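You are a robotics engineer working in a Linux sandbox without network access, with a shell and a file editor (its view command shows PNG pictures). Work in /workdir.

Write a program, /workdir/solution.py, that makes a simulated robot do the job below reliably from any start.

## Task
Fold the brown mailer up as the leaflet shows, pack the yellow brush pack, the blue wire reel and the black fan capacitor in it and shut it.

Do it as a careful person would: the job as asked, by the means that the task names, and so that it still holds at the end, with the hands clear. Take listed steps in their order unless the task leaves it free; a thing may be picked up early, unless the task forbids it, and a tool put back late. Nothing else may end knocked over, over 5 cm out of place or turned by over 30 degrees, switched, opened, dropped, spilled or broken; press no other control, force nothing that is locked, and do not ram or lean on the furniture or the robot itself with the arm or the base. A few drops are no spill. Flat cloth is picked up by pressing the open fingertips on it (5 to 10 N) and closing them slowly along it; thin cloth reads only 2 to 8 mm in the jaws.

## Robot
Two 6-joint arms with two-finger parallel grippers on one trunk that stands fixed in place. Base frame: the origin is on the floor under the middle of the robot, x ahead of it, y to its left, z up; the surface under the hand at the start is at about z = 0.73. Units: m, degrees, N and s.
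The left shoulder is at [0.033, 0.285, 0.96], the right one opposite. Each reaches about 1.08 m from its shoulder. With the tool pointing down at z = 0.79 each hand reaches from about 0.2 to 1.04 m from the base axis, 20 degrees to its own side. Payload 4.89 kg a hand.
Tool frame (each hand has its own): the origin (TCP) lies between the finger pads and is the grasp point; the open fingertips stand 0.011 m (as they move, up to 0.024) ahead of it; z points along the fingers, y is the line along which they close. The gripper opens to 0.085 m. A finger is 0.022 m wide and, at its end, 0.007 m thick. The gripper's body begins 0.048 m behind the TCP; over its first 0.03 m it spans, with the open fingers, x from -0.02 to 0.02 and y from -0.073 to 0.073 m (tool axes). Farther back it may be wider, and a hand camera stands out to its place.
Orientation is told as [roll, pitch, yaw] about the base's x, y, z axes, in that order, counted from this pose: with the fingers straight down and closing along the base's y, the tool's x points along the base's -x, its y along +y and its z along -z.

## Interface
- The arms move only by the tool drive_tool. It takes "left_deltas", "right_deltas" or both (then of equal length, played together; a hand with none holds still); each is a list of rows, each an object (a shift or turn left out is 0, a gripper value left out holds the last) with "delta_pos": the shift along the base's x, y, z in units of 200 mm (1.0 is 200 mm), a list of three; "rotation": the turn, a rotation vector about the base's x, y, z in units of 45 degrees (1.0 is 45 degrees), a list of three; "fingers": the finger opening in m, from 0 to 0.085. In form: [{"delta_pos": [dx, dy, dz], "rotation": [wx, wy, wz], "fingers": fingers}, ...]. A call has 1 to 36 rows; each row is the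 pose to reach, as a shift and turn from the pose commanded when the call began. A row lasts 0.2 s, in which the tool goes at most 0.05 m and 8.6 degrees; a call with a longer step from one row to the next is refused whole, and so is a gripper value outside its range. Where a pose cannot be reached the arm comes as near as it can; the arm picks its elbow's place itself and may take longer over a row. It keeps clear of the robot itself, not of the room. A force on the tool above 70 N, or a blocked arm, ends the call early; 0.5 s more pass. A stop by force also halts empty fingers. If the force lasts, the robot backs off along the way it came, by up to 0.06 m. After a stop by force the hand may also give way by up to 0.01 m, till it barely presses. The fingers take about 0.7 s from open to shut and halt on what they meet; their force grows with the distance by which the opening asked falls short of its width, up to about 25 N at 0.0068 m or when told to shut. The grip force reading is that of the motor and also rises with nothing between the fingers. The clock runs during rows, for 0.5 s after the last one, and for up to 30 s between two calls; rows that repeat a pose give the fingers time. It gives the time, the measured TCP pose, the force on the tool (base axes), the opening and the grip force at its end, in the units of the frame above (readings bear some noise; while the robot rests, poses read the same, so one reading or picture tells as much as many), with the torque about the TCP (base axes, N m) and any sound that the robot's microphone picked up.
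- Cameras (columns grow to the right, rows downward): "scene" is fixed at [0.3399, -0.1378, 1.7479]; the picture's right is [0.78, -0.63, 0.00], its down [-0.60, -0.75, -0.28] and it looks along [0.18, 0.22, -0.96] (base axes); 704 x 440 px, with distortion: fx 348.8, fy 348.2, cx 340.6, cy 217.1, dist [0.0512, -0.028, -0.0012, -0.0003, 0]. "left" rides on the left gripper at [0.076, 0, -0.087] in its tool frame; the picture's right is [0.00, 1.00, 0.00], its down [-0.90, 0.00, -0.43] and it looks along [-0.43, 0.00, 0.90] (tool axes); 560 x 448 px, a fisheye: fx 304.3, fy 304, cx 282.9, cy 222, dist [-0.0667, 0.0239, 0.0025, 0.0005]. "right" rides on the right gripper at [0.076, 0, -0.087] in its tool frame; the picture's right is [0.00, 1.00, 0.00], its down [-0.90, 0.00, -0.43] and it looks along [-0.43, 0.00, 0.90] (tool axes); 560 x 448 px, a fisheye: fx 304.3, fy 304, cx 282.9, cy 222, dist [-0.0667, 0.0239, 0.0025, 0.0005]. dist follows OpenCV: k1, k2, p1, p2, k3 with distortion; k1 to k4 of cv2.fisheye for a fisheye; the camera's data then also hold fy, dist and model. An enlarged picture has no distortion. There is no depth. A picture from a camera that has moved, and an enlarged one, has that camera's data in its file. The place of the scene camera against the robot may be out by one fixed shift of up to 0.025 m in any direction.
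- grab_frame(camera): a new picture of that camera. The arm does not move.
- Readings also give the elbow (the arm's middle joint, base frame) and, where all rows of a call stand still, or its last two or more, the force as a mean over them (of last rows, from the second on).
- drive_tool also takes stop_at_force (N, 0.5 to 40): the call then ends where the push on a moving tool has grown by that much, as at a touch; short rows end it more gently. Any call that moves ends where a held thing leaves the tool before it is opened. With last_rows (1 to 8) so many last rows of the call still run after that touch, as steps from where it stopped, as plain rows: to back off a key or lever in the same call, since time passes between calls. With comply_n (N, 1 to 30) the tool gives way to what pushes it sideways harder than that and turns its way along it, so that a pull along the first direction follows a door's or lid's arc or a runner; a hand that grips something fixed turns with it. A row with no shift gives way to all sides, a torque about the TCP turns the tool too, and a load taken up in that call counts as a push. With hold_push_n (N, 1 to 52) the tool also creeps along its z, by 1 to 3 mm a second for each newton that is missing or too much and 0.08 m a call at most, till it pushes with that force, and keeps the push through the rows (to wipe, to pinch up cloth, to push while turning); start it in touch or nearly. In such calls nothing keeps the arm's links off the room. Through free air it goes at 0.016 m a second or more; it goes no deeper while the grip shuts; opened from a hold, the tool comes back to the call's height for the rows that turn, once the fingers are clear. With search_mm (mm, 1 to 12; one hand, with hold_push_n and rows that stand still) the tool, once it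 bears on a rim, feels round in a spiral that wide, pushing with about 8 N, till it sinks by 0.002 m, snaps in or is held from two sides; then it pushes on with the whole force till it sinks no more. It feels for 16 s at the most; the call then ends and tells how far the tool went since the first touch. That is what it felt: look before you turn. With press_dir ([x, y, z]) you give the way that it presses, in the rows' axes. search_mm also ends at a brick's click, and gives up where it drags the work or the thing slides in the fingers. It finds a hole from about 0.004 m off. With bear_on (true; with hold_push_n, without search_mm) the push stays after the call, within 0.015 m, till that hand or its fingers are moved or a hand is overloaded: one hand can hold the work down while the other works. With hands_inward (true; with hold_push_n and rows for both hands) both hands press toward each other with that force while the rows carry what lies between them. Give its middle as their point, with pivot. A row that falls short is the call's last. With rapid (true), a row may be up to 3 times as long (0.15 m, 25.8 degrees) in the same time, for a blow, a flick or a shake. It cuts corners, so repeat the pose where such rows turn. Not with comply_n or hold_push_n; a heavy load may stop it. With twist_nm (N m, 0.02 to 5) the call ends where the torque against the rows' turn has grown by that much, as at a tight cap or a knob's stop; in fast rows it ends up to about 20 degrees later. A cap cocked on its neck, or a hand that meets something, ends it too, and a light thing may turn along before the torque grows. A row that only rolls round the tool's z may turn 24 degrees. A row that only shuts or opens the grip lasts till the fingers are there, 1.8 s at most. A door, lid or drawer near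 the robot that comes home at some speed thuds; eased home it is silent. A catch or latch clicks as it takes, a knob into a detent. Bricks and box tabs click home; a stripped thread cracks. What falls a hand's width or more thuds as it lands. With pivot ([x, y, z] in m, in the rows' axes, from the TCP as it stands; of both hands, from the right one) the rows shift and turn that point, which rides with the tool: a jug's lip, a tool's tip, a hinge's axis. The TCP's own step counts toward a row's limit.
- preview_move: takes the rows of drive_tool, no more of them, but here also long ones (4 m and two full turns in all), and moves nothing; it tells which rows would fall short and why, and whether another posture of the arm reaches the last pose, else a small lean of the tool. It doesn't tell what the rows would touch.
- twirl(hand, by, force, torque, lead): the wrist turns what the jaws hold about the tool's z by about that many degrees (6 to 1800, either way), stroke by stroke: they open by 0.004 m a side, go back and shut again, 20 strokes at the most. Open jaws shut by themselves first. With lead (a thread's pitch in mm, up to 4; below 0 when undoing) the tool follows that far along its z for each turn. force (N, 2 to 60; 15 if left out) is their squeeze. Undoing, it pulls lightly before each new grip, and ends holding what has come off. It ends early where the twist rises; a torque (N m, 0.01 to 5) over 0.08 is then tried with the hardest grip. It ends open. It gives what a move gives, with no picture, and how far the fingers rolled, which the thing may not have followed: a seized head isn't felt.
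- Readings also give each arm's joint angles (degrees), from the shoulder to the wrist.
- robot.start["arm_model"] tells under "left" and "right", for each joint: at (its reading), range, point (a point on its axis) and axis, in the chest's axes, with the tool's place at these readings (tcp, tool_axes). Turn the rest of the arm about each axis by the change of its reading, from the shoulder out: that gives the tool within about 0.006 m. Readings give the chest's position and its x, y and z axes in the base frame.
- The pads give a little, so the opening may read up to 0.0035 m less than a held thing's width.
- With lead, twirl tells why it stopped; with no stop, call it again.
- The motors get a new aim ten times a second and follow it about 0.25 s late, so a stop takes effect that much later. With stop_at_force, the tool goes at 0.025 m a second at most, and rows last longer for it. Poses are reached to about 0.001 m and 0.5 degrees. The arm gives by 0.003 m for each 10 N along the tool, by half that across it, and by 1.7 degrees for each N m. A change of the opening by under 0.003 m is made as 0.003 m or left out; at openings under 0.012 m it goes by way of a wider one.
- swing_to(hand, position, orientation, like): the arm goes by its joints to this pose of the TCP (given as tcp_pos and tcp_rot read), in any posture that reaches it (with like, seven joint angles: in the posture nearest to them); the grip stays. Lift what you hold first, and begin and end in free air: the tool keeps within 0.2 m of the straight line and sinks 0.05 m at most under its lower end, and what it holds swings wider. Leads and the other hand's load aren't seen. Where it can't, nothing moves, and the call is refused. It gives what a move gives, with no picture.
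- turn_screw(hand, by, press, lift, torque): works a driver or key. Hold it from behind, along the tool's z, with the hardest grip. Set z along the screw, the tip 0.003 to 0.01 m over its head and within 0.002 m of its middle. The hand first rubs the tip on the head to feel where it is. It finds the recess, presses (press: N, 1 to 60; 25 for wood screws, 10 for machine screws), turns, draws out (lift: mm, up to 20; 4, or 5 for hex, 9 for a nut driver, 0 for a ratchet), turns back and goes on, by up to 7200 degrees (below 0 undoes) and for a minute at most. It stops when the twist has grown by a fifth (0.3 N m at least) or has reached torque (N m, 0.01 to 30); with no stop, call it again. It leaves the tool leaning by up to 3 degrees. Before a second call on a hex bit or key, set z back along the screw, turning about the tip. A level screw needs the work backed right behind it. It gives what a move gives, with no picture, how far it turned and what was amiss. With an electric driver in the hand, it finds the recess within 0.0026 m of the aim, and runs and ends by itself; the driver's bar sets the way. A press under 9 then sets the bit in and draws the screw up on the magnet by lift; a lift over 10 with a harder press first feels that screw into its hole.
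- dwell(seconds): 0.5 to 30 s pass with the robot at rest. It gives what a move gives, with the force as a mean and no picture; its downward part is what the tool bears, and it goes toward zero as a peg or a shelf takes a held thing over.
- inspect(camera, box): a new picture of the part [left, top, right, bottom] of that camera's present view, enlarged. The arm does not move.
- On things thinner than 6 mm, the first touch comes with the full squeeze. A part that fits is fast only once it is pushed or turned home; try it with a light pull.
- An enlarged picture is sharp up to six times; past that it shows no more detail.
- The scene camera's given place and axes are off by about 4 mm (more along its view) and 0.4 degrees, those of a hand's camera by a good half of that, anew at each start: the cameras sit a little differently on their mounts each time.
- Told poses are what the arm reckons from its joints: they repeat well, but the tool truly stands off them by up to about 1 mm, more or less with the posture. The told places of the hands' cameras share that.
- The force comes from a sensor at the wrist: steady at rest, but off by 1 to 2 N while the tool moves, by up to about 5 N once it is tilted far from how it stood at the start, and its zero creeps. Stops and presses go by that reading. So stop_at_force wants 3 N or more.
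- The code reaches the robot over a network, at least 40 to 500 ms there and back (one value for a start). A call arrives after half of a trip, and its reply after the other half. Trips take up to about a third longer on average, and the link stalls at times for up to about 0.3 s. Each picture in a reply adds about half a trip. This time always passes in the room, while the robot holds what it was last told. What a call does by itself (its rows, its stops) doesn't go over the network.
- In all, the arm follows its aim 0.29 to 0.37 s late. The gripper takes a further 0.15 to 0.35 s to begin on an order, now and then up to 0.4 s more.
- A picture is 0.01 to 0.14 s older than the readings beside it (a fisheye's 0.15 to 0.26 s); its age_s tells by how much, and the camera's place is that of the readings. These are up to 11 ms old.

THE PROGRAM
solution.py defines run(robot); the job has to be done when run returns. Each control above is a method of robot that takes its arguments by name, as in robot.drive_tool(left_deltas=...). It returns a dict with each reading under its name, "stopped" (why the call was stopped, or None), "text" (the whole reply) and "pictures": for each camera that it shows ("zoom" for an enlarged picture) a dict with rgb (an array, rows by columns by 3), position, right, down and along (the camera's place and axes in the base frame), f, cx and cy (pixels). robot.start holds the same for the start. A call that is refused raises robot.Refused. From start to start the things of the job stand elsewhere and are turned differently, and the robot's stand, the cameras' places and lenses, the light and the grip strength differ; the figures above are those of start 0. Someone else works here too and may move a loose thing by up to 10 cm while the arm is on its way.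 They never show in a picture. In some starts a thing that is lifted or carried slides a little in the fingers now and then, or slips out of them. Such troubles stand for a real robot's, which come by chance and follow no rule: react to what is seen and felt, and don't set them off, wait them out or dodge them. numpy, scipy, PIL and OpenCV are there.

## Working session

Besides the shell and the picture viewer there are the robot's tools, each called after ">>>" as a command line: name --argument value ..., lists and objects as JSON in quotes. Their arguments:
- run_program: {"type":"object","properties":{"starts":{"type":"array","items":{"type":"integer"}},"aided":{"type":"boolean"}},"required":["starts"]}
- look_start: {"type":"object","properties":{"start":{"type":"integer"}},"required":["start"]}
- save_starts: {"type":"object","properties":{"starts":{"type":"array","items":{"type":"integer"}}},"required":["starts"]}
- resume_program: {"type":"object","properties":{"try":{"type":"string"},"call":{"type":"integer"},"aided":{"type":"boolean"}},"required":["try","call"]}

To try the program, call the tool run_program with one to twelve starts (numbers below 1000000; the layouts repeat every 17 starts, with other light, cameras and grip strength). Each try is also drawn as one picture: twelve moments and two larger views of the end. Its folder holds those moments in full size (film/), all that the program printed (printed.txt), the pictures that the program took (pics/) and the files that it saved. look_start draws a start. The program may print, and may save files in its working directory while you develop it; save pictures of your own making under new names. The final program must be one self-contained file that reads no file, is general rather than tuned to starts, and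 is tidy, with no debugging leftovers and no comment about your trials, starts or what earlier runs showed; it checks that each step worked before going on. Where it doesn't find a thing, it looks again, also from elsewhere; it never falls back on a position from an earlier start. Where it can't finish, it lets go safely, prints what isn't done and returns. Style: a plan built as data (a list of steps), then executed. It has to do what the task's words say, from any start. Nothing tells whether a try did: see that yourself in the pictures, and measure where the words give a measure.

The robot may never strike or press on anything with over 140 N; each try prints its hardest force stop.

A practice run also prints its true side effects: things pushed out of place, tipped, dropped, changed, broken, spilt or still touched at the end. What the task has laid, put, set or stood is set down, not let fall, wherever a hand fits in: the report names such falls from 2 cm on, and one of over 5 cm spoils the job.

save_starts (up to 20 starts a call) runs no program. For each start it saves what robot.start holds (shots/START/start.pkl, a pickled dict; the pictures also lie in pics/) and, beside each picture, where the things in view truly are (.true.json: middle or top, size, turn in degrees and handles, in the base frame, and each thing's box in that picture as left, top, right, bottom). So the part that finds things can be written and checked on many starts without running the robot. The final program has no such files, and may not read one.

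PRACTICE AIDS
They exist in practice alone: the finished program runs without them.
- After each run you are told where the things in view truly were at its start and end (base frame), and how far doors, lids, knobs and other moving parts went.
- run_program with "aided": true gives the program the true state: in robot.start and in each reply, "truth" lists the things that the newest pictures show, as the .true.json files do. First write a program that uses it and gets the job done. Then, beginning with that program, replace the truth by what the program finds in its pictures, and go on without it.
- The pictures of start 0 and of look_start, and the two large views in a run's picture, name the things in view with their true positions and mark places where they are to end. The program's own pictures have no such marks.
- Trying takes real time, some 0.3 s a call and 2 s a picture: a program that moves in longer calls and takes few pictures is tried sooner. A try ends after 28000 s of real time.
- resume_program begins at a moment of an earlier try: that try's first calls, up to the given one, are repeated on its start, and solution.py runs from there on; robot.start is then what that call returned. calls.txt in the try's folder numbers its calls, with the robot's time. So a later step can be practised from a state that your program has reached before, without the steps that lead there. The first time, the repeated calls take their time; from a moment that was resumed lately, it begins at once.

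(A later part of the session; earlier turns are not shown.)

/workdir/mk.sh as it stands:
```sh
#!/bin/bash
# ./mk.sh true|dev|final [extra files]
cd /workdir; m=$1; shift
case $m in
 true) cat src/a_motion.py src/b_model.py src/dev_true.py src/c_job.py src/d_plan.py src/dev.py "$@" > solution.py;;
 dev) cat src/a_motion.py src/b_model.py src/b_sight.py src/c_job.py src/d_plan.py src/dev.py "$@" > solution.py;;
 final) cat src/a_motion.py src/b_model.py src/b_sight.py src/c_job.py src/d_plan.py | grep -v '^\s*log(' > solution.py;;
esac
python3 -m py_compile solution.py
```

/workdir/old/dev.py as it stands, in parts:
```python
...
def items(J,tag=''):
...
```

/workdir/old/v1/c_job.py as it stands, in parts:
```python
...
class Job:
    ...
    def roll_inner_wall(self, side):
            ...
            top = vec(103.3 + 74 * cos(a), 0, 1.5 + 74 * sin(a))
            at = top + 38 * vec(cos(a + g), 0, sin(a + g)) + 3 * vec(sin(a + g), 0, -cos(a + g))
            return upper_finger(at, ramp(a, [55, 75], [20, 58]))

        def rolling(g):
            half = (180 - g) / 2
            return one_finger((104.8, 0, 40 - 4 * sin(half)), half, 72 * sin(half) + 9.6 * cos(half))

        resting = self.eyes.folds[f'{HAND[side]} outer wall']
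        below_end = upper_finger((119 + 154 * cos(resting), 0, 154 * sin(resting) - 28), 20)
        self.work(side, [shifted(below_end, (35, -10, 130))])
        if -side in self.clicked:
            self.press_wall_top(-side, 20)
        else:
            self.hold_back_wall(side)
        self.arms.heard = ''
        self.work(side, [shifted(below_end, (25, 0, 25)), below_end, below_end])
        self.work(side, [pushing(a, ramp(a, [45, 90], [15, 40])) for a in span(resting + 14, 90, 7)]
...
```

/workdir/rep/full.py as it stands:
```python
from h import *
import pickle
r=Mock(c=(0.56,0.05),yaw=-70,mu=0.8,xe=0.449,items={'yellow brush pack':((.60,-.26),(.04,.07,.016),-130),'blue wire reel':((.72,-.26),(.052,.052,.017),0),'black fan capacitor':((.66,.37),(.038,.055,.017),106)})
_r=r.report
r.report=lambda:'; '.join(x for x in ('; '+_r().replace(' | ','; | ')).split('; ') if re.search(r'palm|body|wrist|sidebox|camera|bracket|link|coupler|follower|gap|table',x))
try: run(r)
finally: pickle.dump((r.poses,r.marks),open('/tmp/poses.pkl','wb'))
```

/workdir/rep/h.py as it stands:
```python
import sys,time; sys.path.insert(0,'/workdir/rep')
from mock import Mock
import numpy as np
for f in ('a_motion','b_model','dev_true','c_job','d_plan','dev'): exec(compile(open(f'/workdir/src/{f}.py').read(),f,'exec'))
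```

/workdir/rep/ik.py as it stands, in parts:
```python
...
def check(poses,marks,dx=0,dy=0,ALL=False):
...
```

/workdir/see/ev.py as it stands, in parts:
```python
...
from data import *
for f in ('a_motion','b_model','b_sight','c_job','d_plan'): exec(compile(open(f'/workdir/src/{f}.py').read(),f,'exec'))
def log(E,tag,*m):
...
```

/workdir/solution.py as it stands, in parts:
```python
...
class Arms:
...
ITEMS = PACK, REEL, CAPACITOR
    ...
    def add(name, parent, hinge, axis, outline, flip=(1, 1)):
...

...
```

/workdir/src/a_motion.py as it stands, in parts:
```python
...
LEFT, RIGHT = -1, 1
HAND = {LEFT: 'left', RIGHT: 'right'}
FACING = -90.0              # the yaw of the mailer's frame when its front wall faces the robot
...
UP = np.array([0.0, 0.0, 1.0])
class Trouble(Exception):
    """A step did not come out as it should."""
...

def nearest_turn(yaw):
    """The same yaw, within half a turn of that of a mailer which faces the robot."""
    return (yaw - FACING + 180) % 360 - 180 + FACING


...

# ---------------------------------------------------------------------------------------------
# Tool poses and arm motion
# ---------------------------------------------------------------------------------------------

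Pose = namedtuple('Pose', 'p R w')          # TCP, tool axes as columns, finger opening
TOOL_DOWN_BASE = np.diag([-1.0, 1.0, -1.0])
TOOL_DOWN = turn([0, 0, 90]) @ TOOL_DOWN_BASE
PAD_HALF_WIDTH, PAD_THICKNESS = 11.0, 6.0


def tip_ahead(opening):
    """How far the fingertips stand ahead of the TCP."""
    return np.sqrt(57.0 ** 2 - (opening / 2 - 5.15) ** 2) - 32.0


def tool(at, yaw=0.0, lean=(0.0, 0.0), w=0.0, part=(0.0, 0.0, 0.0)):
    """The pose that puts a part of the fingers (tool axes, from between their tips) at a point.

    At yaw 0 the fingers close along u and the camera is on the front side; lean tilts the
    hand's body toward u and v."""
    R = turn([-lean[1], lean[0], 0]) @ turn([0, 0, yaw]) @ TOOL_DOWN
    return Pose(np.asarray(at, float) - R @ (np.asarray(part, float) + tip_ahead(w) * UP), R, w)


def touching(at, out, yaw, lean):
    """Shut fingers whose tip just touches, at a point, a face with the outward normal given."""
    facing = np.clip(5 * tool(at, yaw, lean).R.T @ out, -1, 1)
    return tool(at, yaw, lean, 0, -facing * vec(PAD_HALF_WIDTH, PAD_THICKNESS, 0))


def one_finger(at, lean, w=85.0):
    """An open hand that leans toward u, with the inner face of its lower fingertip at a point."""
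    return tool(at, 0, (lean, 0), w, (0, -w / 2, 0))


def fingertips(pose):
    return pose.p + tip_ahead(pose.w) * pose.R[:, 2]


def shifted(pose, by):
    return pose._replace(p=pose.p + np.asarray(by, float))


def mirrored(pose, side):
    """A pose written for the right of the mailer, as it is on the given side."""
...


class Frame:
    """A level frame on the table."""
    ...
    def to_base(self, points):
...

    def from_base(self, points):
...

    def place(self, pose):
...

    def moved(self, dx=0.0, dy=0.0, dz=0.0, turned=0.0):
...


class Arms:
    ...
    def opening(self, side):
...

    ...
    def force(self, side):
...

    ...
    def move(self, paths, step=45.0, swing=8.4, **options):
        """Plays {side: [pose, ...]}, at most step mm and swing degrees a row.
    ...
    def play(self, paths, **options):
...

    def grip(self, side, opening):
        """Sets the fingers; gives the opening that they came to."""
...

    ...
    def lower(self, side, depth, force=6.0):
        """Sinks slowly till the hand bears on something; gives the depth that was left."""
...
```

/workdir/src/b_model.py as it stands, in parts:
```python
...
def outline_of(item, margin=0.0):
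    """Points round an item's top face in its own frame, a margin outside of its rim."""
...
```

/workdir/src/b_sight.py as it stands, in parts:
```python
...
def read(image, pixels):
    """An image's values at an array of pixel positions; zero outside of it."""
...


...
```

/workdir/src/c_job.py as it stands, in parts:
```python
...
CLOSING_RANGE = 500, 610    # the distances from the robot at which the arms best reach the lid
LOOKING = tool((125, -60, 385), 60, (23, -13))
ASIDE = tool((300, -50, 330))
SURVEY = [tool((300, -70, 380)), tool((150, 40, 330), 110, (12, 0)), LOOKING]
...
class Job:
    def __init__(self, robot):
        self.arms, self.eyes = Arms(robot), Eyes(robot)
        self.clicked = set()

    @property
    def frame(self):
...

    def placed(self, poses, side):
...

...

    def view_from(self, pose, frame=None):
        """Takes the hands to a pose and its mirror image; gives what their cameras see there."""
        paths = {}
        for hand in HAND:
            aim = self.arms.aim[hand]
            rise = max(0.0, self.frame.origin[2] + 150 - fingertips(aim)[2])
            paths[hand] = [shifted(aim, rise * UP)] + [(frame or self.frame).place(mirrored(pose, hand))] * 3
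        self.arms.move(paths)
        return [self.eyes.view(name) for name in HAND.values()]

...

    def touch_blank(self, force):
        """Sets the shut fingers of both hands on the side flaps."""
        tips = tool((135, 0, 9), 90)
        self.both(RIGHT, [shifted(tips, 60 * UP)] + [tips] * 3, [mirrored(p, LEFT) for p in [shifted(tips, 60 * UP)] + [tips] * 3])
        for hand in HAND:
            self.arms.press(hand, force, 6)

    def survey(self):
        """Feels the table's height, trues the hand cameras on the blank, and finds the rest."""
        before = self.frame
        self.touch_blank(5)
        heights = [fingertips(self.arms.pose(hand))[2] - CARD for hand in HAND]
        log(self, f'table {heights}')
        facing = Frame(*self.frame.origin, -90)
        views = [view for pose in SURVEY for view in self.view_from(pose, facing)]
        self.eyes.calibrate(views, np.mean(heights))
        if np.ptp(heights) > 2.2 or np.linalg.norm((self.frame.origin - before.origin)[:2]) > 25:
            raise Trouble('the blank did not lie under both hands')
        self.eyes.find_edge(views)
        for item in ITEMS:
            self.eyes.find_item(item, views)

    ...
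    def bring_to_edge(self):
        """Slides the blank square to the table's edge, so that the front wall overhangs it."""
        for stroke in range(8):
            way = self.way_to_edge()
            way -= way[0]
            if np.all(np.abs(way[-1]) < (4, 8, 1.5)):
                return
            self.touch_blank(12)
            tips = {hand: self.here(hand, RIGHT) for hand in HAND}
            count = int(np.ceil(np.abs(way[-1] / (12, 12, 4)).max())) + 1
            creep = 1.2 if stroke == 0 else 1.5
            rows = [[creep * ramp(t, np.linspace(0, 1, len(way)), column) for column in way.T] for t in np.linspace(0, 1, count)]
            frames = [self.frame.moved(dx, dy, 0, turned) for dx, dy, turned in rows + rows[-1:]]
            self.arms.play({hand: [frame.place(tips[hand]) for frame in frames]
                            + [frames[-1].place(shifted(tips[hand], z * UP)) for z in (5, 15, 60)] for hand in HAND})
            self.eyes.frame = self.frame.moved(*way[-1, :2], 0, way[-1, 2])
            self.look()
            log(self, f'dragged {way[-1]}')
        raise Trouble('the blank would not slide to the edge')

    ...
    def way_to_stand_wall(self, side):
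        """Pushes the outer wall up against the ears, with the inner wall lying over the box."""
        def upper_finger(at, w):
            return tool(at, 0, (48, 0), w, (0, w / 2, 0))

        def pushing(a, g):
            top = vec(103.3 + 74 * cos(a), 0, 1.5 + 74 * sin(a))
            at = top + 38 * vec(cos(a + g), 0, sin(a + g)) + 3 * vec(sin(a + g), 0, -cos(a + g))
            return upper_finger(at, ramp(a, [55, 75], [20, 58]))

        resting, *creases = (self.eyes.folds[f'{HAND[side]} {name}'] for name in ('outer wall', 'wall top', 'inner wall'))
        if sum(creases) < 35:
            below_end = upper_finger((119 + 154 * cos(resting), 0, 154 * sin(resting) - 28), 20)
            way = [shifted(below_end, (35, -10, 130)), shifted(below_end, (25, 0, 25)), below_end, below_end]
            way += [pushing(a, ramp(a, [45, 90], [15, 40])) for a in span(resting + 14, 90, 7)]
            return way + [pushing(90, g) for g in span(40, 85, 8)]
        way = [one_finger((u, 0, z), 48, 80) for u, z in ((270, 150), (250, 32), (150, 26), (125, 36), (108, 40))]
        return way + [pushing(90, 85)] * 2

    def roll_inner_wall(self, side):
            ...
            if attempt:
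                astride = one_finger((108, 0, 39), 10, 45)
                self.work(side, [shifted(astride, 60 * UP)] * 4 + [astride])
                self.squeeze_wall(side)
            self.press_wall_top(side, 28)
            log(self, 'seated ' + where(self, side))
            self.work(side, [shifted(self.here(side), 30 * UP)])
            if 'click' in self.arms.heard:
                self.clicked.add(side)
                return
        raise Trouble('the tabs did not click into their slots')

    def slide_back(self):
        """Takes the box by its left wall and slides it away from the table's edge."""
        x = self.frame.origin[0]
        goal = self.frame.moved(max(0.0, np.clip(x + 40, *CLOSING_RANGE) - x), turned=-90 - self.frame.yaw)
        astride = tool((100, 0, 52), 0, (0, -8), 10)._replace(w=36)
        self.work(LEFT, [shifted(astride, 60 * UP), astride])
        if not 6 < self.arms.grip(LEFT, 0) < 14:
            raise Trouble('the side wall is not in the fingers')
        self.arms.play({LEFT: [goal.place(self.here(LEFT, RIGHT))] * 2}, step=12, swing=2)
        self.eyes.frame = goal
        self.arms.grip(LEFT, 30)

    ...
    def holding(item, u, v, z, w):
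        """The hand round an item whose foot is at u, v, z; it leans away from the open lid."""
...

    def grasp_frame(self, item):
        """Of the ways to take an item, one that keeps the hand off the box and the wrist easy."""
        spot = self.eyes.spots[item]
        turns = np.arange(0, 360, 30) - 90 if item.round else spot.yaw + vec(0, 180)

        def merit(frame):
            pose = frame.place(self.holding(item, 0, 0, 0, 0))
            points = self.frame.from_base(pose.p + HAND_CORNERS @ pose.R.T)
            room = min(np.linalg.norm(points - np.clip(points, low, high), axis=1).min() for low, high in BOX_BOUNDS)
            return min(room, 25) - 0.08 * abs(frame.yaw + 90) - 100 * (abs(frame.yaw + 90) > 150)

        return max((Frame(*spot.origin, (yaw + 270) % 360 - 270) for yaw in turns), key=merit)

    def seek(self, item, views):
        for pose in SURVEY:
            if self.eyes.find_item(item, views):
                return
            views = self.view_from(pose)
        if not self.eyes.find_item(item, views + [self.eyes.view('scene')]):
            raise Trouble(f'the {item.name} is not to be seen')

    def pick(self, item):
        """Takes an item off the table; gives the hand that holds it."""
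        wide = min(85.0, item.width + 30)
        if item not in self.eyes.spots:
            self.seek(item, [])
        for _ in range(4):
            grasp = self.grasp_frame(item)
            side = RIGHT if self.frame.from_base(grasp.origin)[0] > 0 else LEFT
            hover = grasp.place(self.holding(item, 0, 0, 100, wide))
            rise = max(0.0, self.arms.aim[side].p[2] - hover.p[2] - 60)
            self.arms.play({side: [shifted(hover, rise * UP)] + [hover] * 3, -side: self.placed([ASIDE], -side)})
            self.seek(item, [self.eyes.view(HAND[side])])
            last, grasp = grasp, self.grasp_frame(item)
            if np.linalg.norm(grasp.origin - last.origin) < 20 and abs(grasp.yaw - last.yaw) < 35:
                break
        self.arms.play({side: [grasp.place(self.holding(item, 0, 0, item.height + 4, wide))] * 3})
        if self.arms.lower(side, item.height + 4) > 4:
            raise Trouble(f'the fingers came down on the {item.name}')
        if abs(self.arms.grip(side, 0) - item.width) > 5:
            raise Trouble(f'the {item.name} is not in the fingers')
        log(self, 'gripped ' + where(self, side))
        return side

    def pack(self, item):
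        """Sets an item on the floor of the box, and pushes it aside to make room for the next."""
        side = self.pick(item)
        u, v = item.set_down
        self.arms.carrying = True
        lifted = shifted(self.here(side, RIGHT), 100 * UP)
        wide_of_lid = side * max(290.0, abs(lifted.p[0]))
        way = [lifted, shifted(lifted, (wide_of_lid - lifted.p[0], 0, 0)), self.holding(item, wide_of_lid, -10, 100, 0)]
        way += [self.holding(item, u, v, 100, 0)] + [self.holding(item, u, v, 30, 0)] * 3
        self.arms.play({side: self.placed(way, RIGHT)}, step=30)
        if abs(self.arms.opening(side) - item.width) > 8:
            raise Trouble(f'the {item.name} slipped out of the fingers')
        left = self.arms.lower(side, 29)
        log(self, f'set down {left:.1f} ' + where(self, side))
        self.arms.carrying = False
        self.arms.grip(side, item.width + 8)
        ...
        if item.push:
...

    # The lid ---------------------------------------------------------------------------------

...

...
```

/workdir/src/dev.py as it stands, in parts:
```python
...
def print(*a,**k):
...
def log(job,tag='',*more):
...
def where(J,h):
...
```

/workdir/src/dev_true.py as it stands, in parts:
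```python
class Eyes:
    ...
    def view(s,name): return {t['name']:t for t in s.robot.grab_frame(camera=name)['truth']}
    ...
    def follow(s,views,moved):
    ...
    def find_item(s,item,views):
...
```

```bash
cd /workdir && cat > /tmp/ed.py <<'E'
def sub(path,a,b):
    s=open(path).read(); assert s.count(a)==1,(path,a[:60],s.count(a)); open(path,'w').write(s.replace(a,b))
def between(path,a,b,new):
    s=open(path).read(); i=s.index(a); j=s.index(b,i); open(path,'w').write(s[:i]+new+s[j:])
A,M,S,J,P=('/workdir/src/'+n+'.py' for n in ('a_motion','b_model','b_sight','c_job','d_plan'))
E
python3 - <<'E'
exec(open('/tmp/ed.py').read())
sub(J,"LOOKING = tool((125, -60, 385), 60, (23, -13))","LOOKING = tool((125, -110, 375), 60, (23, -20))")
between(J,"    def view_from(self","    def touch_blank(",'''    def view_from(self, pose, shift=(0, 0)):
        """Takes the hands to a pose and its mirror image; gives what their cameras see there."""
        facing, paths = Frame(*self.frame.moved(*shift).origin, FACING), {}
        for hand in HAND:
            aim = self.arms.aim[hand]
            rise = max(0.0, self.frame.origin[2] + 150 - fingertips(aim)[2])
            paths[hand] = [shifted(aim, rise * UP)] + [facing.place(mirrored(pose, hand))] * 3
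        self.arms.move(paths)
        return [self.eyes.view(name) for name in HAND.values()]

    def look(self, worked):
        """Finds the mailer anew; worked gives the creases that were just folded, with their limits."""
        for pose in LOOKING, shifted(LOOKING, (20, 50, 60)), SURVEY[1]:
            self.views = self.view_from(pose)
            if self.eyes.follow(self.views, worked):
                return
        raise Trouble('the mailer is not to be seen')

    def let_go(self):
        """Puts down what is carried and frees the fingers; a hand that holds the mailer down goes last."""
        for hand in sorted(HAND, key=lambda hand: self.arms.force(hand)[2]):
            height = fingertips(self.arms.pose(hand))[2] - self.frame.origin[2]
            if self.arms.opening(hand) > self.arms.aim[hand].w + 1.5:
                if self.arms.carrying:
                    self.arms.carrying = False
                    self.arms.lower(hand, height - 4)
                self.arms.grip(hand, min(85.0, self.arms.opening(hand) + 20))
            if height < 280:
                self.arms.move({hand: [shifted(self.arms.aim[hand], -90 * self.arms.aim[hand].R[:, 2])]}, step=15)
        self.arms.carrying = False

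    # Getting ready ---------------------------------------------------------------------------

    def find_blank(self):
        shifts = (0, 0), (130, 0), (0, 150), (0, -150)
        if not any(self.eyes.find_blank(self.view_from(LOOKING, shift)) for shift in shifts):
            raise Trouble('the blank is not to be seen')

''')
between(J,"        facing = Frame(*self.frame.origin, -90)","        self.eyes.find_edge",'''        self.eyes.frame = Frame(*before.origin[:2], np.mean(heights), before.yaw)
        views = [view for pose in SURVEY for view in self.view_from(pose)]
        if not self.eyes.find_blank(views):
            raise Trouble('the blank is not to be seen')
        if np.ptp(heights) > 2.2 or np.linalg.norm(self.frame.origin - before.origin) > 25:
            raise Trouble('the blank did not lie under both hands')
''')
sub(J,"self.clicked = set()\n","self.views, self.clicked = [], set()\n")
sub(J,"            self.look()\n","            self.look({})\n")
sub(J,"""        resting, *creases = (self.eyes.folds[f'{HAND[side]} {name}'] for name in ('outer wall', 'wall top', 'inner wall'))
        if sum(creases) < 35:""","""        resting = self.eyes.folds[f'{HAND[side]} outer wall']
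        if self.eyes.folds[f'{HAND[side]} inner wall'] < 18:""")
sub(J,"""                self.clicked.add(side)
                return
        raise Trouble('the tabs did not click into their slots')
""","""                self.clicked.add(side)
                return

    def check_tabs(self, side):
        if side not in self.clicked:
            raise Trouble('the tabs did not click into their slots')
""")
sub(J,"turned=-90 - self.frame.yaw","turned=FACING - self.frame.yaw")
sub(J,"turns = np.arange(0, 360, 30) - 90 if","turns = FACING + np.arange(0, 360, 30) if")
sub(J,"return min(room, 25) - 0.08 * abs(frame.yaw + 90) - 100 * (abs(frame.yaw + 90) > 150)","return min(room, 25) - 0.08 * abs(frame.yaw - FACING) - 100 * (abs(frame.yaw - FACING) > 150)")
sub(J,"(yaw + 270) % 360 - 270","nearest_turn(yaw)")
between(J,"    def seek(self","    def pack(self",'''    def seek(self, item, views):
        """Finds an item in these views, or else from other places."""
        elsewhere = [(pose, shift) for shift in ((0, 0), (60, 180), (60, -180)) for pose in SURVEY]
        while not self.eyes.find_item(item, views):
            if not elsewhere:
                raise Trouble(f'the {item.name} is not to be seen')
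            views = self.view_from(*elsewhere.pop(0))

    def pick(self, item):
        """Takes an item off the table; gives the hand that holds it."""
        wide = min(85.0, item.width + 30)
        self.seek(item, self.views)
        for _ in range(4):
            grasp = self.grasp_frame(item)
            side = RIGHT if self.frame.from_base(grasp.origin)[0] > 0 else LEFT
            hover = grasp.place(self.holding(item, 0, 0, 100, 0))
            rise = max(0.0, self.arms.aim[side].p[2] - hover.p[2] - 60)
            self.arms.play({side: [shifted(hover, rise * UP)] + [hover] * 3, -side: self.placed([ASIDE], -side)})
            self.seek(item, [self.eyes.view(HAND[side])])
            last, grasp = grasp, self.grasp_frame(item)
            if self.arms.aim[side] is hover and np.linalg.norm(grasp.origin - last.origin) < 20 and abs(grasp.yaw - last.yaw) < 35:
                break
        else:
            raise Trouble(f'the place of the {item.name} is unclear')
        self.arms.play({side: [grasp.place(self.holding(item, 0, 0, z, wide)) for z in [100] * 3 + [item.height + 4] * 3]})
        if self.arms.lower(side, item.height + 4) > 4:
            raise Trouble(f'the fingers came down on the {item.name}')
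        if abs(self.arms.grip(side, 0) - item.width) > 5:
            raise Trouble(f'the {item.name} is not in the fingers')
        log(self, 'gripped ' + where(self, side))
        return side

''')
sub(J,"self.arms.aim[side] is hover and np.linalg.norm(grasp.origin - last.origin) < 20 and abs(grasp.yaw - last.yaw) < 35:","max(np.linalg.norm(grasp.origin - last.origin), np.linalg.norm(self.arms.aim[side].p - hover.p), abs(grasp.yaw - last.yaw)) < 32:")
sub(J,'''    # The lid ----''','''    def check_packed(self, item):
        self.seek(item, self.views)
        outline = self.frame.from_base(self.eyes.spots[item].to_base(outline_of(item)))
        if np.any(np.abs(outline[:, :2]) > (105, 72)):
            raise Trouble(f'the {item.name} is not in the box')

    # The lid ----''')
open(P,'w').write('''

# ---------------------------------------------------------------------------------------------
# The plan: each step, the angles that its panels have to rest at afterwards, and a further check
# ---------------------------------------------------------------------------------------------

Step = namedtuple('Step', 'title action arguments folds check', defaults=((), {}, None))


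def sided(title, action, order, folds, check=None):
    return [Step(title.format(HAND[side]), action, (side,),
                 {f'{HAND[side]} {panel}': limits for panel, limits in folds.items()}, check) for side in order]


PLAN = [
    Step('find the blank', Job.find_blank),
    Step('survey the table', Job.survey),
    Step("slide the blank to the table's edge", Job.bring_to_edge),
    Step('raise the back wall', Job.raise_back_wall, folds={'back wall': (58, 96)}),
    Step('raise the front wall', Job.raise_front_wall, folds={'front wall': (62, 100)}),
    *sided('turn in the {} ears', Job.turn_ears, (RIGHT, LEFT), {'front ear': (72, 110), 'back ear': (72, 110)}),
    *sided('raise the {} outer wall', Job.raise_outer_wall, (LEFT, RIGHT), {'outer wall': (26, 60)}),
    *sided('roll down the {} inner wall', Job.roll_inner_wall, (RIGHT, LEFT),
           {'outer wall': (82, 98), 'inner wall': (80, 100)}, Job.check_tabs),
    Step("slide the box back from the table's edge", Job.slide_back),
    *[Step(f'pack the {item.name}', Job.pack, (item,), check=Job.check_packed) for item in ITEMS],
    *sided('fold the {} wing', Job.fold_wing, (RIGHT, LEFT), {'wing': (80, 112)}),
    Step('fold the tuck', Job.fold_tuck, folds={'tuck': (30, 80)}),
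    Step('shut the lid', Job.shut_lid, folds={'lid': (85, 95), 'tuck': (82, 98)}),
]


def verify(job, step):
    job.look(step.folds)
    log(job, step.title.upper())
    for crease, (low, high) in step.folds.items():
        if not low <= job.eyes.folds[crease] <= high:
            raise Trouble(f'the {crease} rests at {job.eyes.folds[crease]:.0f} degrees')
    if step.check:
        step.check(job, *step.arguments)


def carry_out(job, step, attempts=4):
    """Does a step, and again if it has not worked; gives whether it has in the end."""
    def goes_well(action, *arguments):
        try:
            action(job, *arguments)
            return True
        except (Trouble, job.arms.robot.Refused) as trouble:
            print(f'{step.title}: {trouble}')
            log(job, 'TROUBLE')
            return False

    for _ in range(attempts):
        ran = goes_well(step.action, *step.arguments)
        if not ran:
            goes_well(Job.let_go)
        if goes_well(verify, step) and (ran or step.folds):
            return True
    return False


def run(robot):
    job = Job(robot)
    log(job, 'job')
    for number, step in enumerate(PLAN):
        if not carry_out(job, step):
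            print('Not done: ' + '; '.join(step.title for step in PLAN[number:]))
            return
    print('Done.')
''')
E
cd rep && timeout 560 python3 full.py 2>&1 | grep -v '^\s*$' | cut -c1-170 | tail -90
```

```text
       r back ear / r followerA 2; r lid wing / r sidebox 3; | gap 100
131 #70 front ear over: F=85 B=77 rfe=155 rbe=94 | 532 51 -89 L[0 0 29] 
       r front ear / r linkA 1; r followerA / r front ear 3; | gap 100
142 #75 TURN IN THE RIGHT EARS: F=80 B=75 rfe=93 | 531 51 -89  
       r followerA / r front ear 1; | gap 100
152 #78 back ear over: B=83 lbe=156 | 531 51 -89 R[0 0 29] 
       l back ear / l followerB 3; | gap 100
167 #81 front ear over: F=85 B=77 lfe=156 lbe=93 | 532 51 -89 R[0 0 28] 
       l front ear / l linkB 3; l followerB / l front ear 3; | gap 100
177 #86 TURN IN THE LEFT EARS: F=80 B=75 lfe=93 | 532 51 -89  
       l followerB / l front ear 0; | gap 100
183 #89 tilted tip[ 40.  -42.7  81.4] w2.8: F=90 B=72 | 536 51 -89  
       | gap 100
191 #93 outer wall up: B=70 lo=90 lt=8 li=7 | 533 50 -89 R[0 1 11] 
       | gap 41
198 #98 RAISE THE LEFT OUTER WALL: F=84 lo=46 lt=1 li=1 | 533 51 -89  
       | gap 52
205 #101 tilted tip[-40.1 -42.7  81.4] w2.8: F=90 | 537 51 -89  
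       | gap 100
213 #106 outer wall up: B=68 lo=44 ro=90 rt=8 ri=7 | 533 51 -88 L[1 1 13] 
       | gap 41
221 #111 RAISE THE RIGHT OUTER WALL: F=84 ro=46 rt=1 ri=1 | 533 51 -89  
       | gap 52
229 #116 back wall held 22 2.2: B=85 | 533 51 -89 L[0 -3 11] 
       | gap 100
235 #117 pushed: lbe=96 lo=42 ro=91 rt=70 ri=10 | 533 53 -90 L[0 -1 10] R[3 -1 3] 
       r followerA / r inner wall 1; | gap 100
237 #118 rolled: rt=85 ri=30 | 533 53 -90 L[0 -2 10] R[2 0 7] 
       | gap 100
239 #119 rolled: B=87 rfe=89 rbe=91 ro=89 rt=87 ri=61 | 534 53 -90 L[0 -3 10] R[-2 0 4] 
       | gap 100
243 #121 squeezed tip[98.9  0.4 11. ] w9.2: rbe=89 rt=90 ri=90 | 534 52 -89 L[0 -2 10] 
    ! sound: click
       r linkB / r outer wall 2; | gap 86
252 #126 seated tip[ 98.5 -10.   75.6] w0.0: B=85 lbe=93 | 534 52 -89 R[0 0 27] 
       | gap 84
256 #130 ROLL DOWN THE RIGHT INNER WALL:  | 534 52 -89  
       | gap 100
269 #135 pushed: lfe=96 lbe=97 lo=91 lt=70 li=10 | 534 52 -89 L[-3 0 3] R[0 0 19] 
       l followerB / l inner wall 1; | gap 100
271 #136 rolled: lfe=93 lbe=93 lt=91 li=22 | 535 52 -89 L[-2 0 7] R[-1 0 19] 
       | gap 100
273 #137 rolled: lfe=90 lbe=90 lo=89 lt=93 li=53 | 535 52 -89 L[-1 0 6] R[-1 0 19] 
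       | gap 93
277 #139 squeezed tip[-99.6   0.   11. ] w9.2: lt=90 li=90 | 535 52 -89 R[0 0 19] 
    ! sound: click
       l linkA / l outer wall 2; | gap 0
284 #144 seated tip[-98.1 -10.   75.6] w0.0:  | 535 52 -89 L[1 0 27] 
       | gap 75
288 #148 ROLL DOWN THE LEFT INNER WALL:  | 535 52 -89  
       | gap 100
298 #155 SLIDE THE BOX BACK FROM THE TABLE'S EDGE:  | 574 52 -90  
       | gap 100
308 #160 gripped tip[312.3  26.9   4.4] w39.8:  | 574 52 -90  
       | gap 100
316 #162 set down 1.9 tip[-26.    9.    7.4] w39.8:  | 574 52 -90 R[0 0 6] 
       | gap 1000
327 #167 PACK THE YELLOW BRUSH PACK:  | 574 52 -90  pack [-61.  10.  11.] -6 t0; reel [311. 146.   8.] 90 t0; capacitor [-318.   85.    8.] 196 t0
       r followerA / yellow brush pack 1; | gap 100
337 #172 gripped tip[311.4 147.1   4.4] w51.9:  | 574 52 -90  
       | gap 100
345 #174 set down 1.8 tip[ 27.  -16.    7.3] w51.9:  | 574 52 -90 R[0 0 6] 
       | gap 1000
356 #179 PACK THE BLUE WIRE REEL:  | 574 52 -90  pack [-61.  10.  11.] -6 t0; reel [ 56. -16.  11.] 93 t0; capacitor [-319.   85.    8.] 196 t0
       blue wire reel / r followerB 0; | gap 100
366 #184 gripped tip[-318.8   86.     4.4] w37.8:  | 574 52 -90  
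       | gap 100
374 #186 set down 1.9 tip[ 3.  22.   7.4] w37.8:  | 574 52 -90 L[0 0 6] 
       | gap 1000
380 #191 PACK THE BLACK FAN CAPACITOR:  | 574 52 -90  pack [-61.  10.  11.] -6 t0; reel [ 56. -16.  11.] 93 t0; capacitor [ 3. 21. 11.] 180 t0
       | gap 100
396 #200 wing over: lid=-2 rw=150 | 574 51 -90 L[-2 0 32] 
       | gap 100
408 #206 FOLD THE RIGHT WING: lid=0 rw=89 | 574 52 -90  
       | gap 100
424 #215 wing over: lid=-2 lw=151 | 574 53 -90 R[2 0 32] 
       | gap 100
436 #221 FOLD THE LEFT WING: lid=0 lw=89 | 574 52 -90  
       | gap 100
451 #230 tuck over: lid=-5 tuck=90 | 574 52 -90 L[0 -2 2] R[2 0 32] 
       | gap 100
458 #235 FOLD THE TUCK: lid=0 tuck=49 | 574 51 -90  
       | gap 99
476 #244 entered: B=89 lid=66 tuck=109 | 574 51 -90 L[0 -2 3] R[2 0 32] 
       | gap 89
481 #246 down: B=91 lid=91 tuck=88 | 574 51 -90 R[1 0 32] 
       | gap 0
495 #252 SHUT THE LID:  | 574 51 -90  pack [-62.   9.  11.] -6 t0; reel [ 56. -17.  11.] 92 t0; capacitor [ 3. 20. 11.] 179 t0
       | gap 76
Done.
```

```bash
cd /workdir && ./mk.sh dev
```

```text
(no output)
```

>>> run_program --starts '[102,103,104,105]' --aided true

```text
start 102: the program ran to its end; ended at 650 s after 307 calls; force stops 0; side effects: none; picture: runs/032_start102/film.png
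truly, at the start (base frame, m): brown mailer middle [0.569, 0.061, 0.731], turned -54.0 degrees; yellow brush pack middle [0.527, -0.327, 0.738], turned 49.0 degrees; brown mailer inside top [0.572, 0.064, 0.733], turned -54.0 degrees; blue wire reel middle [0.682, -0.299, 0.738], turned -168.0 degrees; black fan capacitor middle [0.584, 0.329, 0.738], turned 138.0 degrees; brown mailer left lid wing middle [0.66, 0.275, 0.731], turned to 0.0 degrees (shut 90.0, open 0.0); brown mailer left back ear middle [0.573, 0.224, 0.731], turned to 0.0 degrees (shut 90.0, open 0.0); brown mailer lid middle [0.73, 0.178, 0.731], turned to 0.0 degrees (shut 90.0, open 0.0); brown mailer back wall middle [0.65, 0.12, 0.731], turned to -0.0 degrees (shut 90.0, open 0.0); brown mailer tuck flap middle [0.807, 0.234, 0.731], turned to -0.0 degrees (shut 90.0, open 0.0); brown mailer left outer wall middle [0.486, 0.175, 0.731], turned to 0.0 degrees (shut 90.0, open 0.0); brown mailer left wall top middle [0.463, 0.207, 0.731], turned to 0.0 degrees (shut 90.0, open 0.0); brown mailer right inner wall middle [0.697, -0.116, 0.731], turned to 0.0 degrees (shut 90.0, open 0.0); brown mailer left inner wall middle [0.44, 0.239, 0.731], turned to 0.0 degrees (shut 90.0, open 0.0); brown mailer right lid wing middle [0.801, 0.082, 0.731], turned to 0.0 degrees (shut 90.0, open 0.0); brown mailer right back ear middle [0.724, 0.015, 0.731], turned to 0.0 degrees (shut 90.0, open 0.0)
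truly, at the end (base frame, m): brown mailer middle [0.485, 0.226, 0.731], turned -81.0 degrees; yellow brush pack middle [0.526, -0.327, 0.738], turned 49.0 degrees; brown mailer inside top [0.489, 0.227, 0.733], turned -81.0 degrees; blue wire reel middle [0.682, -0.299, 0.738], turned -168.0 degrees; black fan capacitor middle [0.584, 0.329, 0.738], turned 138.0 degrees; brown mailer tuck flap middle [0.595, 0.244, 0.957], turned to 1.0 degrees (shut 90.0, open 0.0); brown mailer left lid wing middle [0.559, 0.359, 0.864], turned to 0.0 degrees (shut 90.0, open 0.0); brown mailer left inner wall middle [0.453, 0.424, 0.795], turned to 0.5 degrees (shut 90.0, open 0.0); brown mailer right lid wing middle [0.597, 0.123, 0.864], turned to -1.2 degrees (shut 90.0, open 0.0); brown mailer lid middle [0.578, 0.241, 0.864], turned to 3.1 degrees (shut 90.0, open 0.0); brown mailer left front ear middle [0.428, 0.319, 0.771], turned to 88.4 degrees (shut 90.0, open 0.0); brown mailer left wall top middle [0.458, 0.392, 0.773], turned to 0.3 degrees (shut 90.0, open 0.0); brown mailer right front ear middle [0.46, 0.118, 0.771], turned to 83.7 degrees (shut 90.0, open 0.0); brown mailer right inner wall middle [0.511, 0.065, 0.783], turned to 80.7 degrees (shut 90.0, open 0.0); brown mailer left back ear middle [0.513, 0.331, 0.773], turned to 91.8 degrees (shut 90.0, open 0.0); brown mailer front wall middle [0.416, 0.215, 0.767], turned to 80.9 degrees (shut 90.0, open 0.0)
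truly, parts that move: brown mailer left lid wing turns from 90 (shut) to 0 (open) degrees: 0 at the start, 0 to 0 on the way, 0 at the end; brown mailer left back ear turns from 90 (shut) to 0 (open) degrees: 0 at the start, -3.7 to 155.7 on the way, 91.8 at the end; brown mailer lid turns from 90 (shut) to 0 (open) degrees: 0 at the start, 0 to 16.9 on the way, 3.1 at the end; brown mailer back wall turns from 90 (shut) to 0 (open) degrees: -0 at the start, -1 to 91.1 on the way, 75.8 at the end; brown mailer tuck flap turns from 90 (shut) to 0 (open) degrees: -0 at the start, -0 to 1.4 on the way, 1 at the end; brown mailer left outer wall turns from 90 (shut) to 0 (open) degrees: 0 at the start, -0.1 to 90.3 on the way, 32.7 at the end; brown mailer left wall top turns from 90 (shut) to 0 (open) degrees: 0 at the start, -0.4 to 7.9 on the way, 0.3 at the end; brown mailer right inner wall turns from 90 (shut) to 0 (open) degrees: 0 at the start, 0 to 143.5 on the way, 80.7 at the end
raise the front wall: the front wall rests at 104 degrees
raise the front wall: the front wall rests at 101 degrees
roll down the right inner wall: the inner wall does not come down
roll down the right inner wall: the right outer wall rests at 13 degrees
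roll down the right inner wall: the right hand found nothing to press on
roll down the right inner wall: the right outer wall rests at 14 degrees
roll down the right inner wall: the inner wall does not come down
roll down the right inner wall: the right outer wall rests at 6 degrees
roll down the right inner wall: the right hand found nothing to press on
roll down the right inner wall: the right outer wall rests at 7 degrees
Not done: roll down the right inner wall; roll down the left inner wall; slide the box back from the table's edge; pack the yellow brush pack; pack the blue wire reel; pack the black fan capacitor; fold the right wing; fold the left wing; fold the tuck; shut the lid

start 103: the program ran to its end; ended at 541 s after 228 calls; force stops 0; side effects: spares box right side is still touched; spares box right inner is still touched; picture: runs/032_start103/film.png
truly, at the start (base frame, m): brown mailer middle [0.683, 0.056, 0.731], turned -81.0 degrees; yellow brush pack middle [0.644, -0.346, 0.738], turned 118.0 degrees; brown mailer inside top [0.687, 0.057, 0.733], turned -81.0 degrees; blue wire reel middle [0.819, -0.274, 0.738], turned 70.0 degrees; black fan capacitor middle [0.748, 0.376, 0.738], turned 116.0 degrees; brown mailer left inner wall middle [0.65, 0.273, 0.731], turned to 0.0 degrees (shut 90.0, open 0.0); brown mailer left wall top middle [0.656, 0.234, 0.731], turned to 0.0 degrees (shut 90.0, open 0.0); brown mailer right inner wall middle [0.717, -0.16, 0.731], turned to 0.0 degrees (shut 90.0, open 0.0); brown mailer left back ear middle [0.761, 0.199, 0.731], turned to 0.0 degrees (shut 90.0, open 0.0); brown mailer left outer wall middle [0.662, 0.195, 0.731], turned to 0.0 degrees (shut 90.0, open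 0.0); brown mailer right wall top middle [0.711, -0.121, 0.731], turned to 0.0 degrees (shut 90.0, open 0.0); brown mailer right front ear middle [0.605, -0.086, 0.731], turned to -0.0 degrees (shut 90.0, open 0.0); brown mailer right outer wall middle [0.705, -0.082, 0.731], turned to 0.0 degrees (shut 90.0, open 0.0); brown mailer left lid wing middle [0.862, 0.205, 0.731], turned to 0.0 degrees (shut 90.0, open 0.0); brown mailer left front ear middle [0.565, 0.169, 0.731], turned to -0.0 degrees (shut 90.0, open 0.0); brown mailer right back ear middle [0.801, -0.056, 0.731], turned to 0.0 degrees (shut 90.0, open 0.0)
truly, at the end (base frame, m): brown mailer middle [0.576, -0.187, 1.0], turned 19.0 degrees; yellow brush pack middle [0.644, -0.346, 0.738], turned 118.0 degrees; brown mailer inside top [0.574, -0.183, 1.001], turned 19.0 degrees; blue wire reel middle [0.819, -0.274, 0.738], turned 70.0 degrees; black fan capacitor middle [0.748, 0.376, 0.738], turned 116.0 degrees; brown mailer right wall top middle [0.66, -0.143, 1.081], turned to 67.3 degrees (shut 90.0, open 0.0); brown mailer right inner wall middle [0.662, -0.149, 1.047], turned to 112.7 degrees (shut 90.0, open 0.0); brown mailer right outer wall middle [0.668, -0.148, 1.045], turned to 90.0 degrees (shut 90.0, open 0.0); brown mailer right front ear middle [0.677, -0.185, 1.053], turned to 89.7 degrees (shut 90.0, open 0.0); brown mailer right lid wing middle [0.646, -0.057, 1.129], turned to 0.8 degrees (shut 90.0, open 0.0); brown mailer front wall middle [0.593, -0.246, 1.048], turned to 83.1 degrees (shut 90.0, open 0.0); brown mailer back wall middle [0.55, -0.118, 1.024], turned to 83.1 degrees (shut 90.0, open 0.0); brown mailer lid middle [0.534, -0.097, 1.119], turned to 3.4 degrees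 (shut 90.0, open 0.0); brown mailer left front ear middle [0.489, -0.252, 1.037], turned to 88.8 degrees (shut 90.0, open 0.0); brown mailer tuck flap middle [0.52, -0.078, 1.212], turned to 1.0 degrees (shut 90.0, open 0.0); brown mailer left back ear middle [0.465, -0.178, 1.023], turned to 90.4 degrees (shut 90.0, open 0.0)
truly, parts that move: brown mailer left inner wall turns from 90 (shut) to 0 (open) degrees: 0 at the start, 0 to 7 on the way, 0.6 at the end; brown mailer left wall top turns from 90 (shut) to 0 (open) degrees: 0 at the start, -0.4 to 8.4 on the way, 0.5 at the end; brown mailer right inner wall turns from 90 (shut) to 0 (open) degrees: 0 at the start, 0 to 114.1 on the way, 112.7 at the end; brown mailer left back ear turns from 90 (shut) to 0 (open) degrees: 0 at the start, -3.6 to 155.6 on the way, 90.4 at the end; brown mailer left outer wall turns from 90 (shut) to 0 (open) degrees: 0 at the start, -0.1 to 90.3 on the way, 35.6 at the end; brown mailer right wall top turns from 90 (shut) to 0 (open) degrees: 0 at the start, 0 to 81.4 on the way, 67.3 at the end; brown mailer right front ear turns from 90 (shut) to 0 (open) degrees: -0 at the start, -8.2 to 152.7 on the way, 89.7 at the end; brown mailer right outer wall turns from 90 (shut) to 0 (open) degrees: 0 at the start, -0.6 to 90.8 on the way, 90 at the end
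roll down the right inner wall: the right hand found nothing to press on
roll down the right inner wall: the mailer is not to be seen
roll down the right inner wall: the left hand found nothing to press on
roll down the right inner wall: the mailer is not to be seen
roll down the right inner wall: the left hand found nothing to press on
roll down the right inner wall: the mailer is not to be seen
roll down the right inner wall: the left hand found nothing to press on
roll down the right inner wall: the mailer is not to be seen
Not done: roll down the right inner wall; roll down the left inner wall; slide the box back from the table's edge; pack the yellow brush pack; pack the blue wire reel; pack the black fan capacitor; fold the right wing; fold the left wing; fold the tuck; shut the lid

start 104: the program ran to its end; ended at 504 s after 248 calls; force stops 0; side effects: none; picture: runs/032_start104/film.png
truly, at the start (base frame, m): brown mailer middle [0.474, 0.119, 0.731], turned -70.0 degrees; yellow brush pack middle [0.496, -0.244, 0.738], turned -27.0 degrees; brown mailer inside top [0.478, 0.12, 0.733], turned -70.0 degrees; blue wire reel middle [0.579, -0.189, 0.738], turned -89.0 degrees; black fan capacitor middle [0.567, 0.447, 0.738], turned -126.0 degrees; brown mailer left lid wing middle [0.621, 0.3, 0.731], turned to 0.0 degrees (shut 90.0, open 0.0); brown mailer right inner wall middle [0.55, -0.087, 0.731], turned to 0.0 degrees (shut 90.0, open 0.0); brown mailer right wall top middle [0.536, -0.05, 0.731], turned to 0.0 degrees (shut 90.0, open 0.0); brown mailer right outer wall middle [0.522, -0.013, 0.731], turned to 0.0 degrees (shut 90.0, open 0.0); brown mailer left back ear middle [0.523, 0.274, 0.731], turned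 to 0.0 degrees (shut 90.0, open 0.0); brown mailer tuck flap middle [0.751, 0.22, 0.731], turned to -0.0 degrees (shut 90.0, open 0.0); brown mailer right front ear middle [0.425, -0.036, 0.731], turned to -0.0 degrees (shut 90.0, open 0.0); brown mailer lid middle [0.661, 0.188, 0.731], turned to -0.0 degrees (shut 90.0, open 0.0); brown mailer right back ear middle [0.612, 0.032, 0.731], turned to 0.0 degrees (shut 90.0, open 0.0); brown mailer back wall middle [0.569, 0.154, 0.731], turned to -0.0 degrees (shut 90.0, open 0.0); brown mailer left inner wall middle [0.399, 0.325, 0.731], turned to 0.0 degrees (shut 90.0, open 0.0)
truly, at the end (base frame, m): brown mailer middle [0.433, 0.194, 0.731], turned -91.0 degrees; yellow brush pack middle [0.496, -0.244, 0.738], turned -27.0 degrees; brown mailer inside top [0.437, 0.194, 0.733], turned -91.0 degrees; blue wire reel middle [0.579, -0.189, 0.738], turned -89.0 degrees; black fan capacitor middle [0.567, 0.447, 0.738], turned -126.0 degrees; brown mailer tuck flap middle [0.556, 0.191, 0.955], turned to 1.0 degrees (shut 90.0, open 0.0); brown mailer lid middle [0.533, 0.192, 0.862], turned to 3.2 degrees (shut 90.0, open 0.0); brown mailer left lid wing middle [0.536, 0.311, 0.862], turned to 0.0 degrees (shut 90.0, open 0.0); brown mailer right lid wing middle [0.531, 0.072, 0.862], turned to -1.2 degrees (shut 90.0, open 0.0); brown mailer right inner wall middle [0.429, 0.025, 0.784], turned to 61.6 degrees (shut 90.0, open 0.0); brown mailer front wall middle [0.363, 0.196, 0.767], turned to 80.5 degrees (shut 90.0, open 0.0); brown mailer left front ear middle [0.394, 0.295, 0.771], turned to 89.7 degrees (shut 90.0, open 0.0); brown mailer left inner wall middle [0.438, 0.391, 0.8], turned to 0.9 degrees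 (shut 90.0, open 0.0); brown mailer right front ear middle [0.389, 0.093, 0.771], turned to 85.3 degrees (shut 90.0, open 0.0); brown mailer left wall top middle [0.437, 0.36, 0.776], turned to 0.8 degrees (shut 90.0, open 0.0); brown mailer left back ear middle [0.482, 0.293, 0.774], turned to 89.7 degrees (shut 90.0, open 0.0)
truly, parts that move: brown mailer left lid wing turns from 90 (shut) to 0 (open) degrees: 0 at the start, 0 to 0 on the way, 0 at the end; brown mailer right inner wall turns from 90 (shut) to 0 (open) degrees: 0 at the start, 0 to 128.2 on the way, 61.6 at the end; brown mailer right wall top turns from 90 (shut) to 0 (open) degrees: 0 at the start, 0 to 75.6 on the way, 35.1 at the end; brown mailer right outer wall turns from 90 (shut) to 0 (open) degrees: 0 at the start, -0.8 to 90.6 on the way, 10.5 at the end; brown mailer left back ear turns from 90 (shut) to 0 (open) degrees: 0 at the start, -3.6 to 153.1 on the way, 89.7 at the end; brown mailer tuck flap turns from 90 (shut) to 0 (open) degrees: -0 at the start, -0 to 1.4 on the way, 1 at the end; brown mailer right front ear turns from 90 (shut) to 0 (open) degrees: -0 at the start, -7.3 to 154.7 on the way, 85.3 at the end; brown mailer lid turns from 90 (shut) to 0 (open) degrees: -0 at the start, -0 to 16.9 on the way, 3.2 at the end
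roll down the right inner wall: the inner wall does not come down
roll down the right inner wall: the right outer wall rests at 9 degrees
roll down the right inner wall: the right hand found nothing to press on
roll down the right inner wall: the right outer wall rests at 3 degrees
roll down the right inner wall: the right hand found nothing to press on
roll down the right inner wall: the right outer wall rests at 10 degrees
roll down the right inner wall: the right hand found nothing to press on
roll down the right inner wall: the right outer wall rests at 10 degrees
Not done: roll down the right inner wall; roll down the left inner wall; slide the box back from the table's edge; pack the yellow brush pack; pack the blue wire reel; pack the black fan capacitor; fold the right wing; fold the left wing; fold the tuck; shut the lid

start 105: the program ran to its end; ended at 481 s after 234 calls; force stops 0; side effects: none; picture: runs/032_start105/film.png
truly, at the start (base frame, m): brown mailer middle [0.552, 0.105, 0.731], turned -116.0 degrees; yellow brush pack middle [0.548, -0.265, 0.738], turned -127.0 degrees; brown mailer inside top [0.556, 0.104, 0.733], turned -116.0 degrees; blue wire reel middle [0.692, -0.303, 0.738], turned 126.0 degrees; black fan capacitor middle [0.615, 0.382, 0.738], turned -179.0 degrees; brown mailer right inner wall middle [0.457, -0.092, 0.731], turned to 0.0 degrees (shut 90.0, open 0.0); brown mailer right back ear middle [0.586, -0.054, 0.731], turned to 0.0 degrees (shut 90.0, open 0.0); brown mailer right wall top middle [0.474, -0.057, 0.731], turned to 0.0 degrees (shut 90.0, open 0.0); brown mailer left inner wall middle [0.647, 0.303, 0.731], turned to 0.0 degrees (shut 90.0, open 0.0); brown mailer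 right outer wall middle [0.492, -0.021, 0.731], turned to 0.0 degrees (shut 90.0, open 0.0); brown mailer left wall top middle [0.63, 0.268, 0.731], turned to 0.0 degrees (shut 90.0, open 0.0); brown mailer right lid wing middle [0.681, -0.089, 0.731], turned to 0.0 degrees (shut 90.0, open 0.0); brown mailer left outer wall middle [0.613, 0.232, 0.731], turned to 0.0 degrees (shut 90.0, open 0.0); brown mailer left front ear middle [0.519, 0.265, 0.731], turned to -0.0 degrees (shut 90.0, open 0.0); brown mailer left back ear middle [0.698, 0.179, 0.731], turned to 0.0 degrees (shut 90.0, open 0.0); brown mailer right front ear middle [0.407, 0.032, 0.731], turned to -0.0 degrees (shut 90.0, open 0.0)
truly, at the end (base frame, m): brown mailer middle [0.492, 0.103, 0.731], turned -98.0 degrees; yellow brush pack middle [0.548, -0.265, 0.738], turned -127.0 degrees; brown mailer inside top [0.496, 0.102, 0.733], turned -98.0 degrees; blue wire reel middle [0.692, -0.303, 0.738], turned 126.0 degrees; black fan capacitor middle [0.615, 0.382, 0.738], turned -179.0 degrees; brown mailer tuck flap middle [0.604, 0.087, 0.957], turned to 1.0 degrees (shut 90.0, open 0.0); brown mailer right lid wing middle [0.569, -0.029, 0.864], turned to -1.4 degrees (shut 90.0, open 0.0); brown mailer left lid wing middle [0.602, 0.207, 0.864], turned to 0.0 degrees (shut 90.0, open 0.0); brown mailer right inner wall middle [0.469, -0.055, 0.778], turned to 75.8 degrees (shut 90.0, open 0.0); brown mailer lid middle [0.586, 0.089, 0.863], turned to 2.9 degrees (shut 90.0, open 0.0); brown mailer left inner wall middle [0.519, 0.296, 0.801], turned to 0.8 degrees (shut 90.0, open 0.0); brown mailer right front ear middle [0.437, 0.007, 0.771], turned to 84.4 degrees (shut 90.0, open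 0.0); brown mailer left front ear middle [0.465, 0.207, 0.771], turned to 90.4 degrees (shut 90.0, open 0.0); brown mailer left wall top middle [0.515, 0.266, 0.777], turned to 0.7 degrees (shut 90.0, open 0.0); brown mailer front wall middle [0.423, 0.112, 0.767], turned to 81.0 degrees (shut 90.0, open 0.0); brown mailer right back ear middle [0.522, -0.005, 0.773], turned to 85.4 degrees (shut 90.0, open 0.0)
truly, parts that move: brown mailer right inner wall turns from 90 (shut) to 0 (open) degrees: 0 at the start, 0 to 133.2 on the way, 75.8 at the end; brown mailer right back ear turns from 90 (shut) to 0 (open) degrees: 0 at the start, -1.1 to 155.1 on the way, 85.4 at the end; brown mailer right wall top turns from 90 (shut) to 0 (open) degrees: 0 at the start, 0 to 73.2 on the way, 40 at the end; brown mailer left inner wall turns from 90 (shut) to 0 (open) degrees: 0 at the start, 0 to 6.4 on the way, 0.8 at the end; brown mailer right outer wall turns from 90 (shut) to 0 (open) degrees: 0 at the start, -0.7 to 90.9 on the way, 9.4 at the end; brown mailer left wall top turns from 90 (shut) to 0 (open) degrees: 0 at the start, -0.4 to 7.6 on the way, 0.7 at the end; brown mailer right lid wing turns from 90 (shut) to 0 (open) degrees: 0 at the start, -1.5 to 1.1 on the way, -1.4 at the end; brown mailer left outer wall turns from 90 (shut) to 0 (open) degrees: 0 at the start, -0.4 to 90.4 on the way, 36.3 at the end
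roll down the right inner wall: the inner wall does not come down
roll down the right inner wall: the right outer wall rests at 6 degrees
roll down the right inner wall: the right hand found nothing to press on
roll down the right inner wall: the right outer wall rests at 10 degrees
roll down the right inner wall: the right hand found nothing to press on
roll down the right inner wall: the right outer wall rests at 3 degrees
roll down the right inner wall: the right hand found nothing to press on
roll down the right inner wall: the right outer wall rests at 4 degrees
Not done: roll down the right inner wall; roll down the left inner wall; slide the box back from the table's edge; pack the yellow brush pack; pack the blue wire reel; pack the black fan capacitor; fold the right wing; fold the left wing; fold the tuck; shut the lid
```

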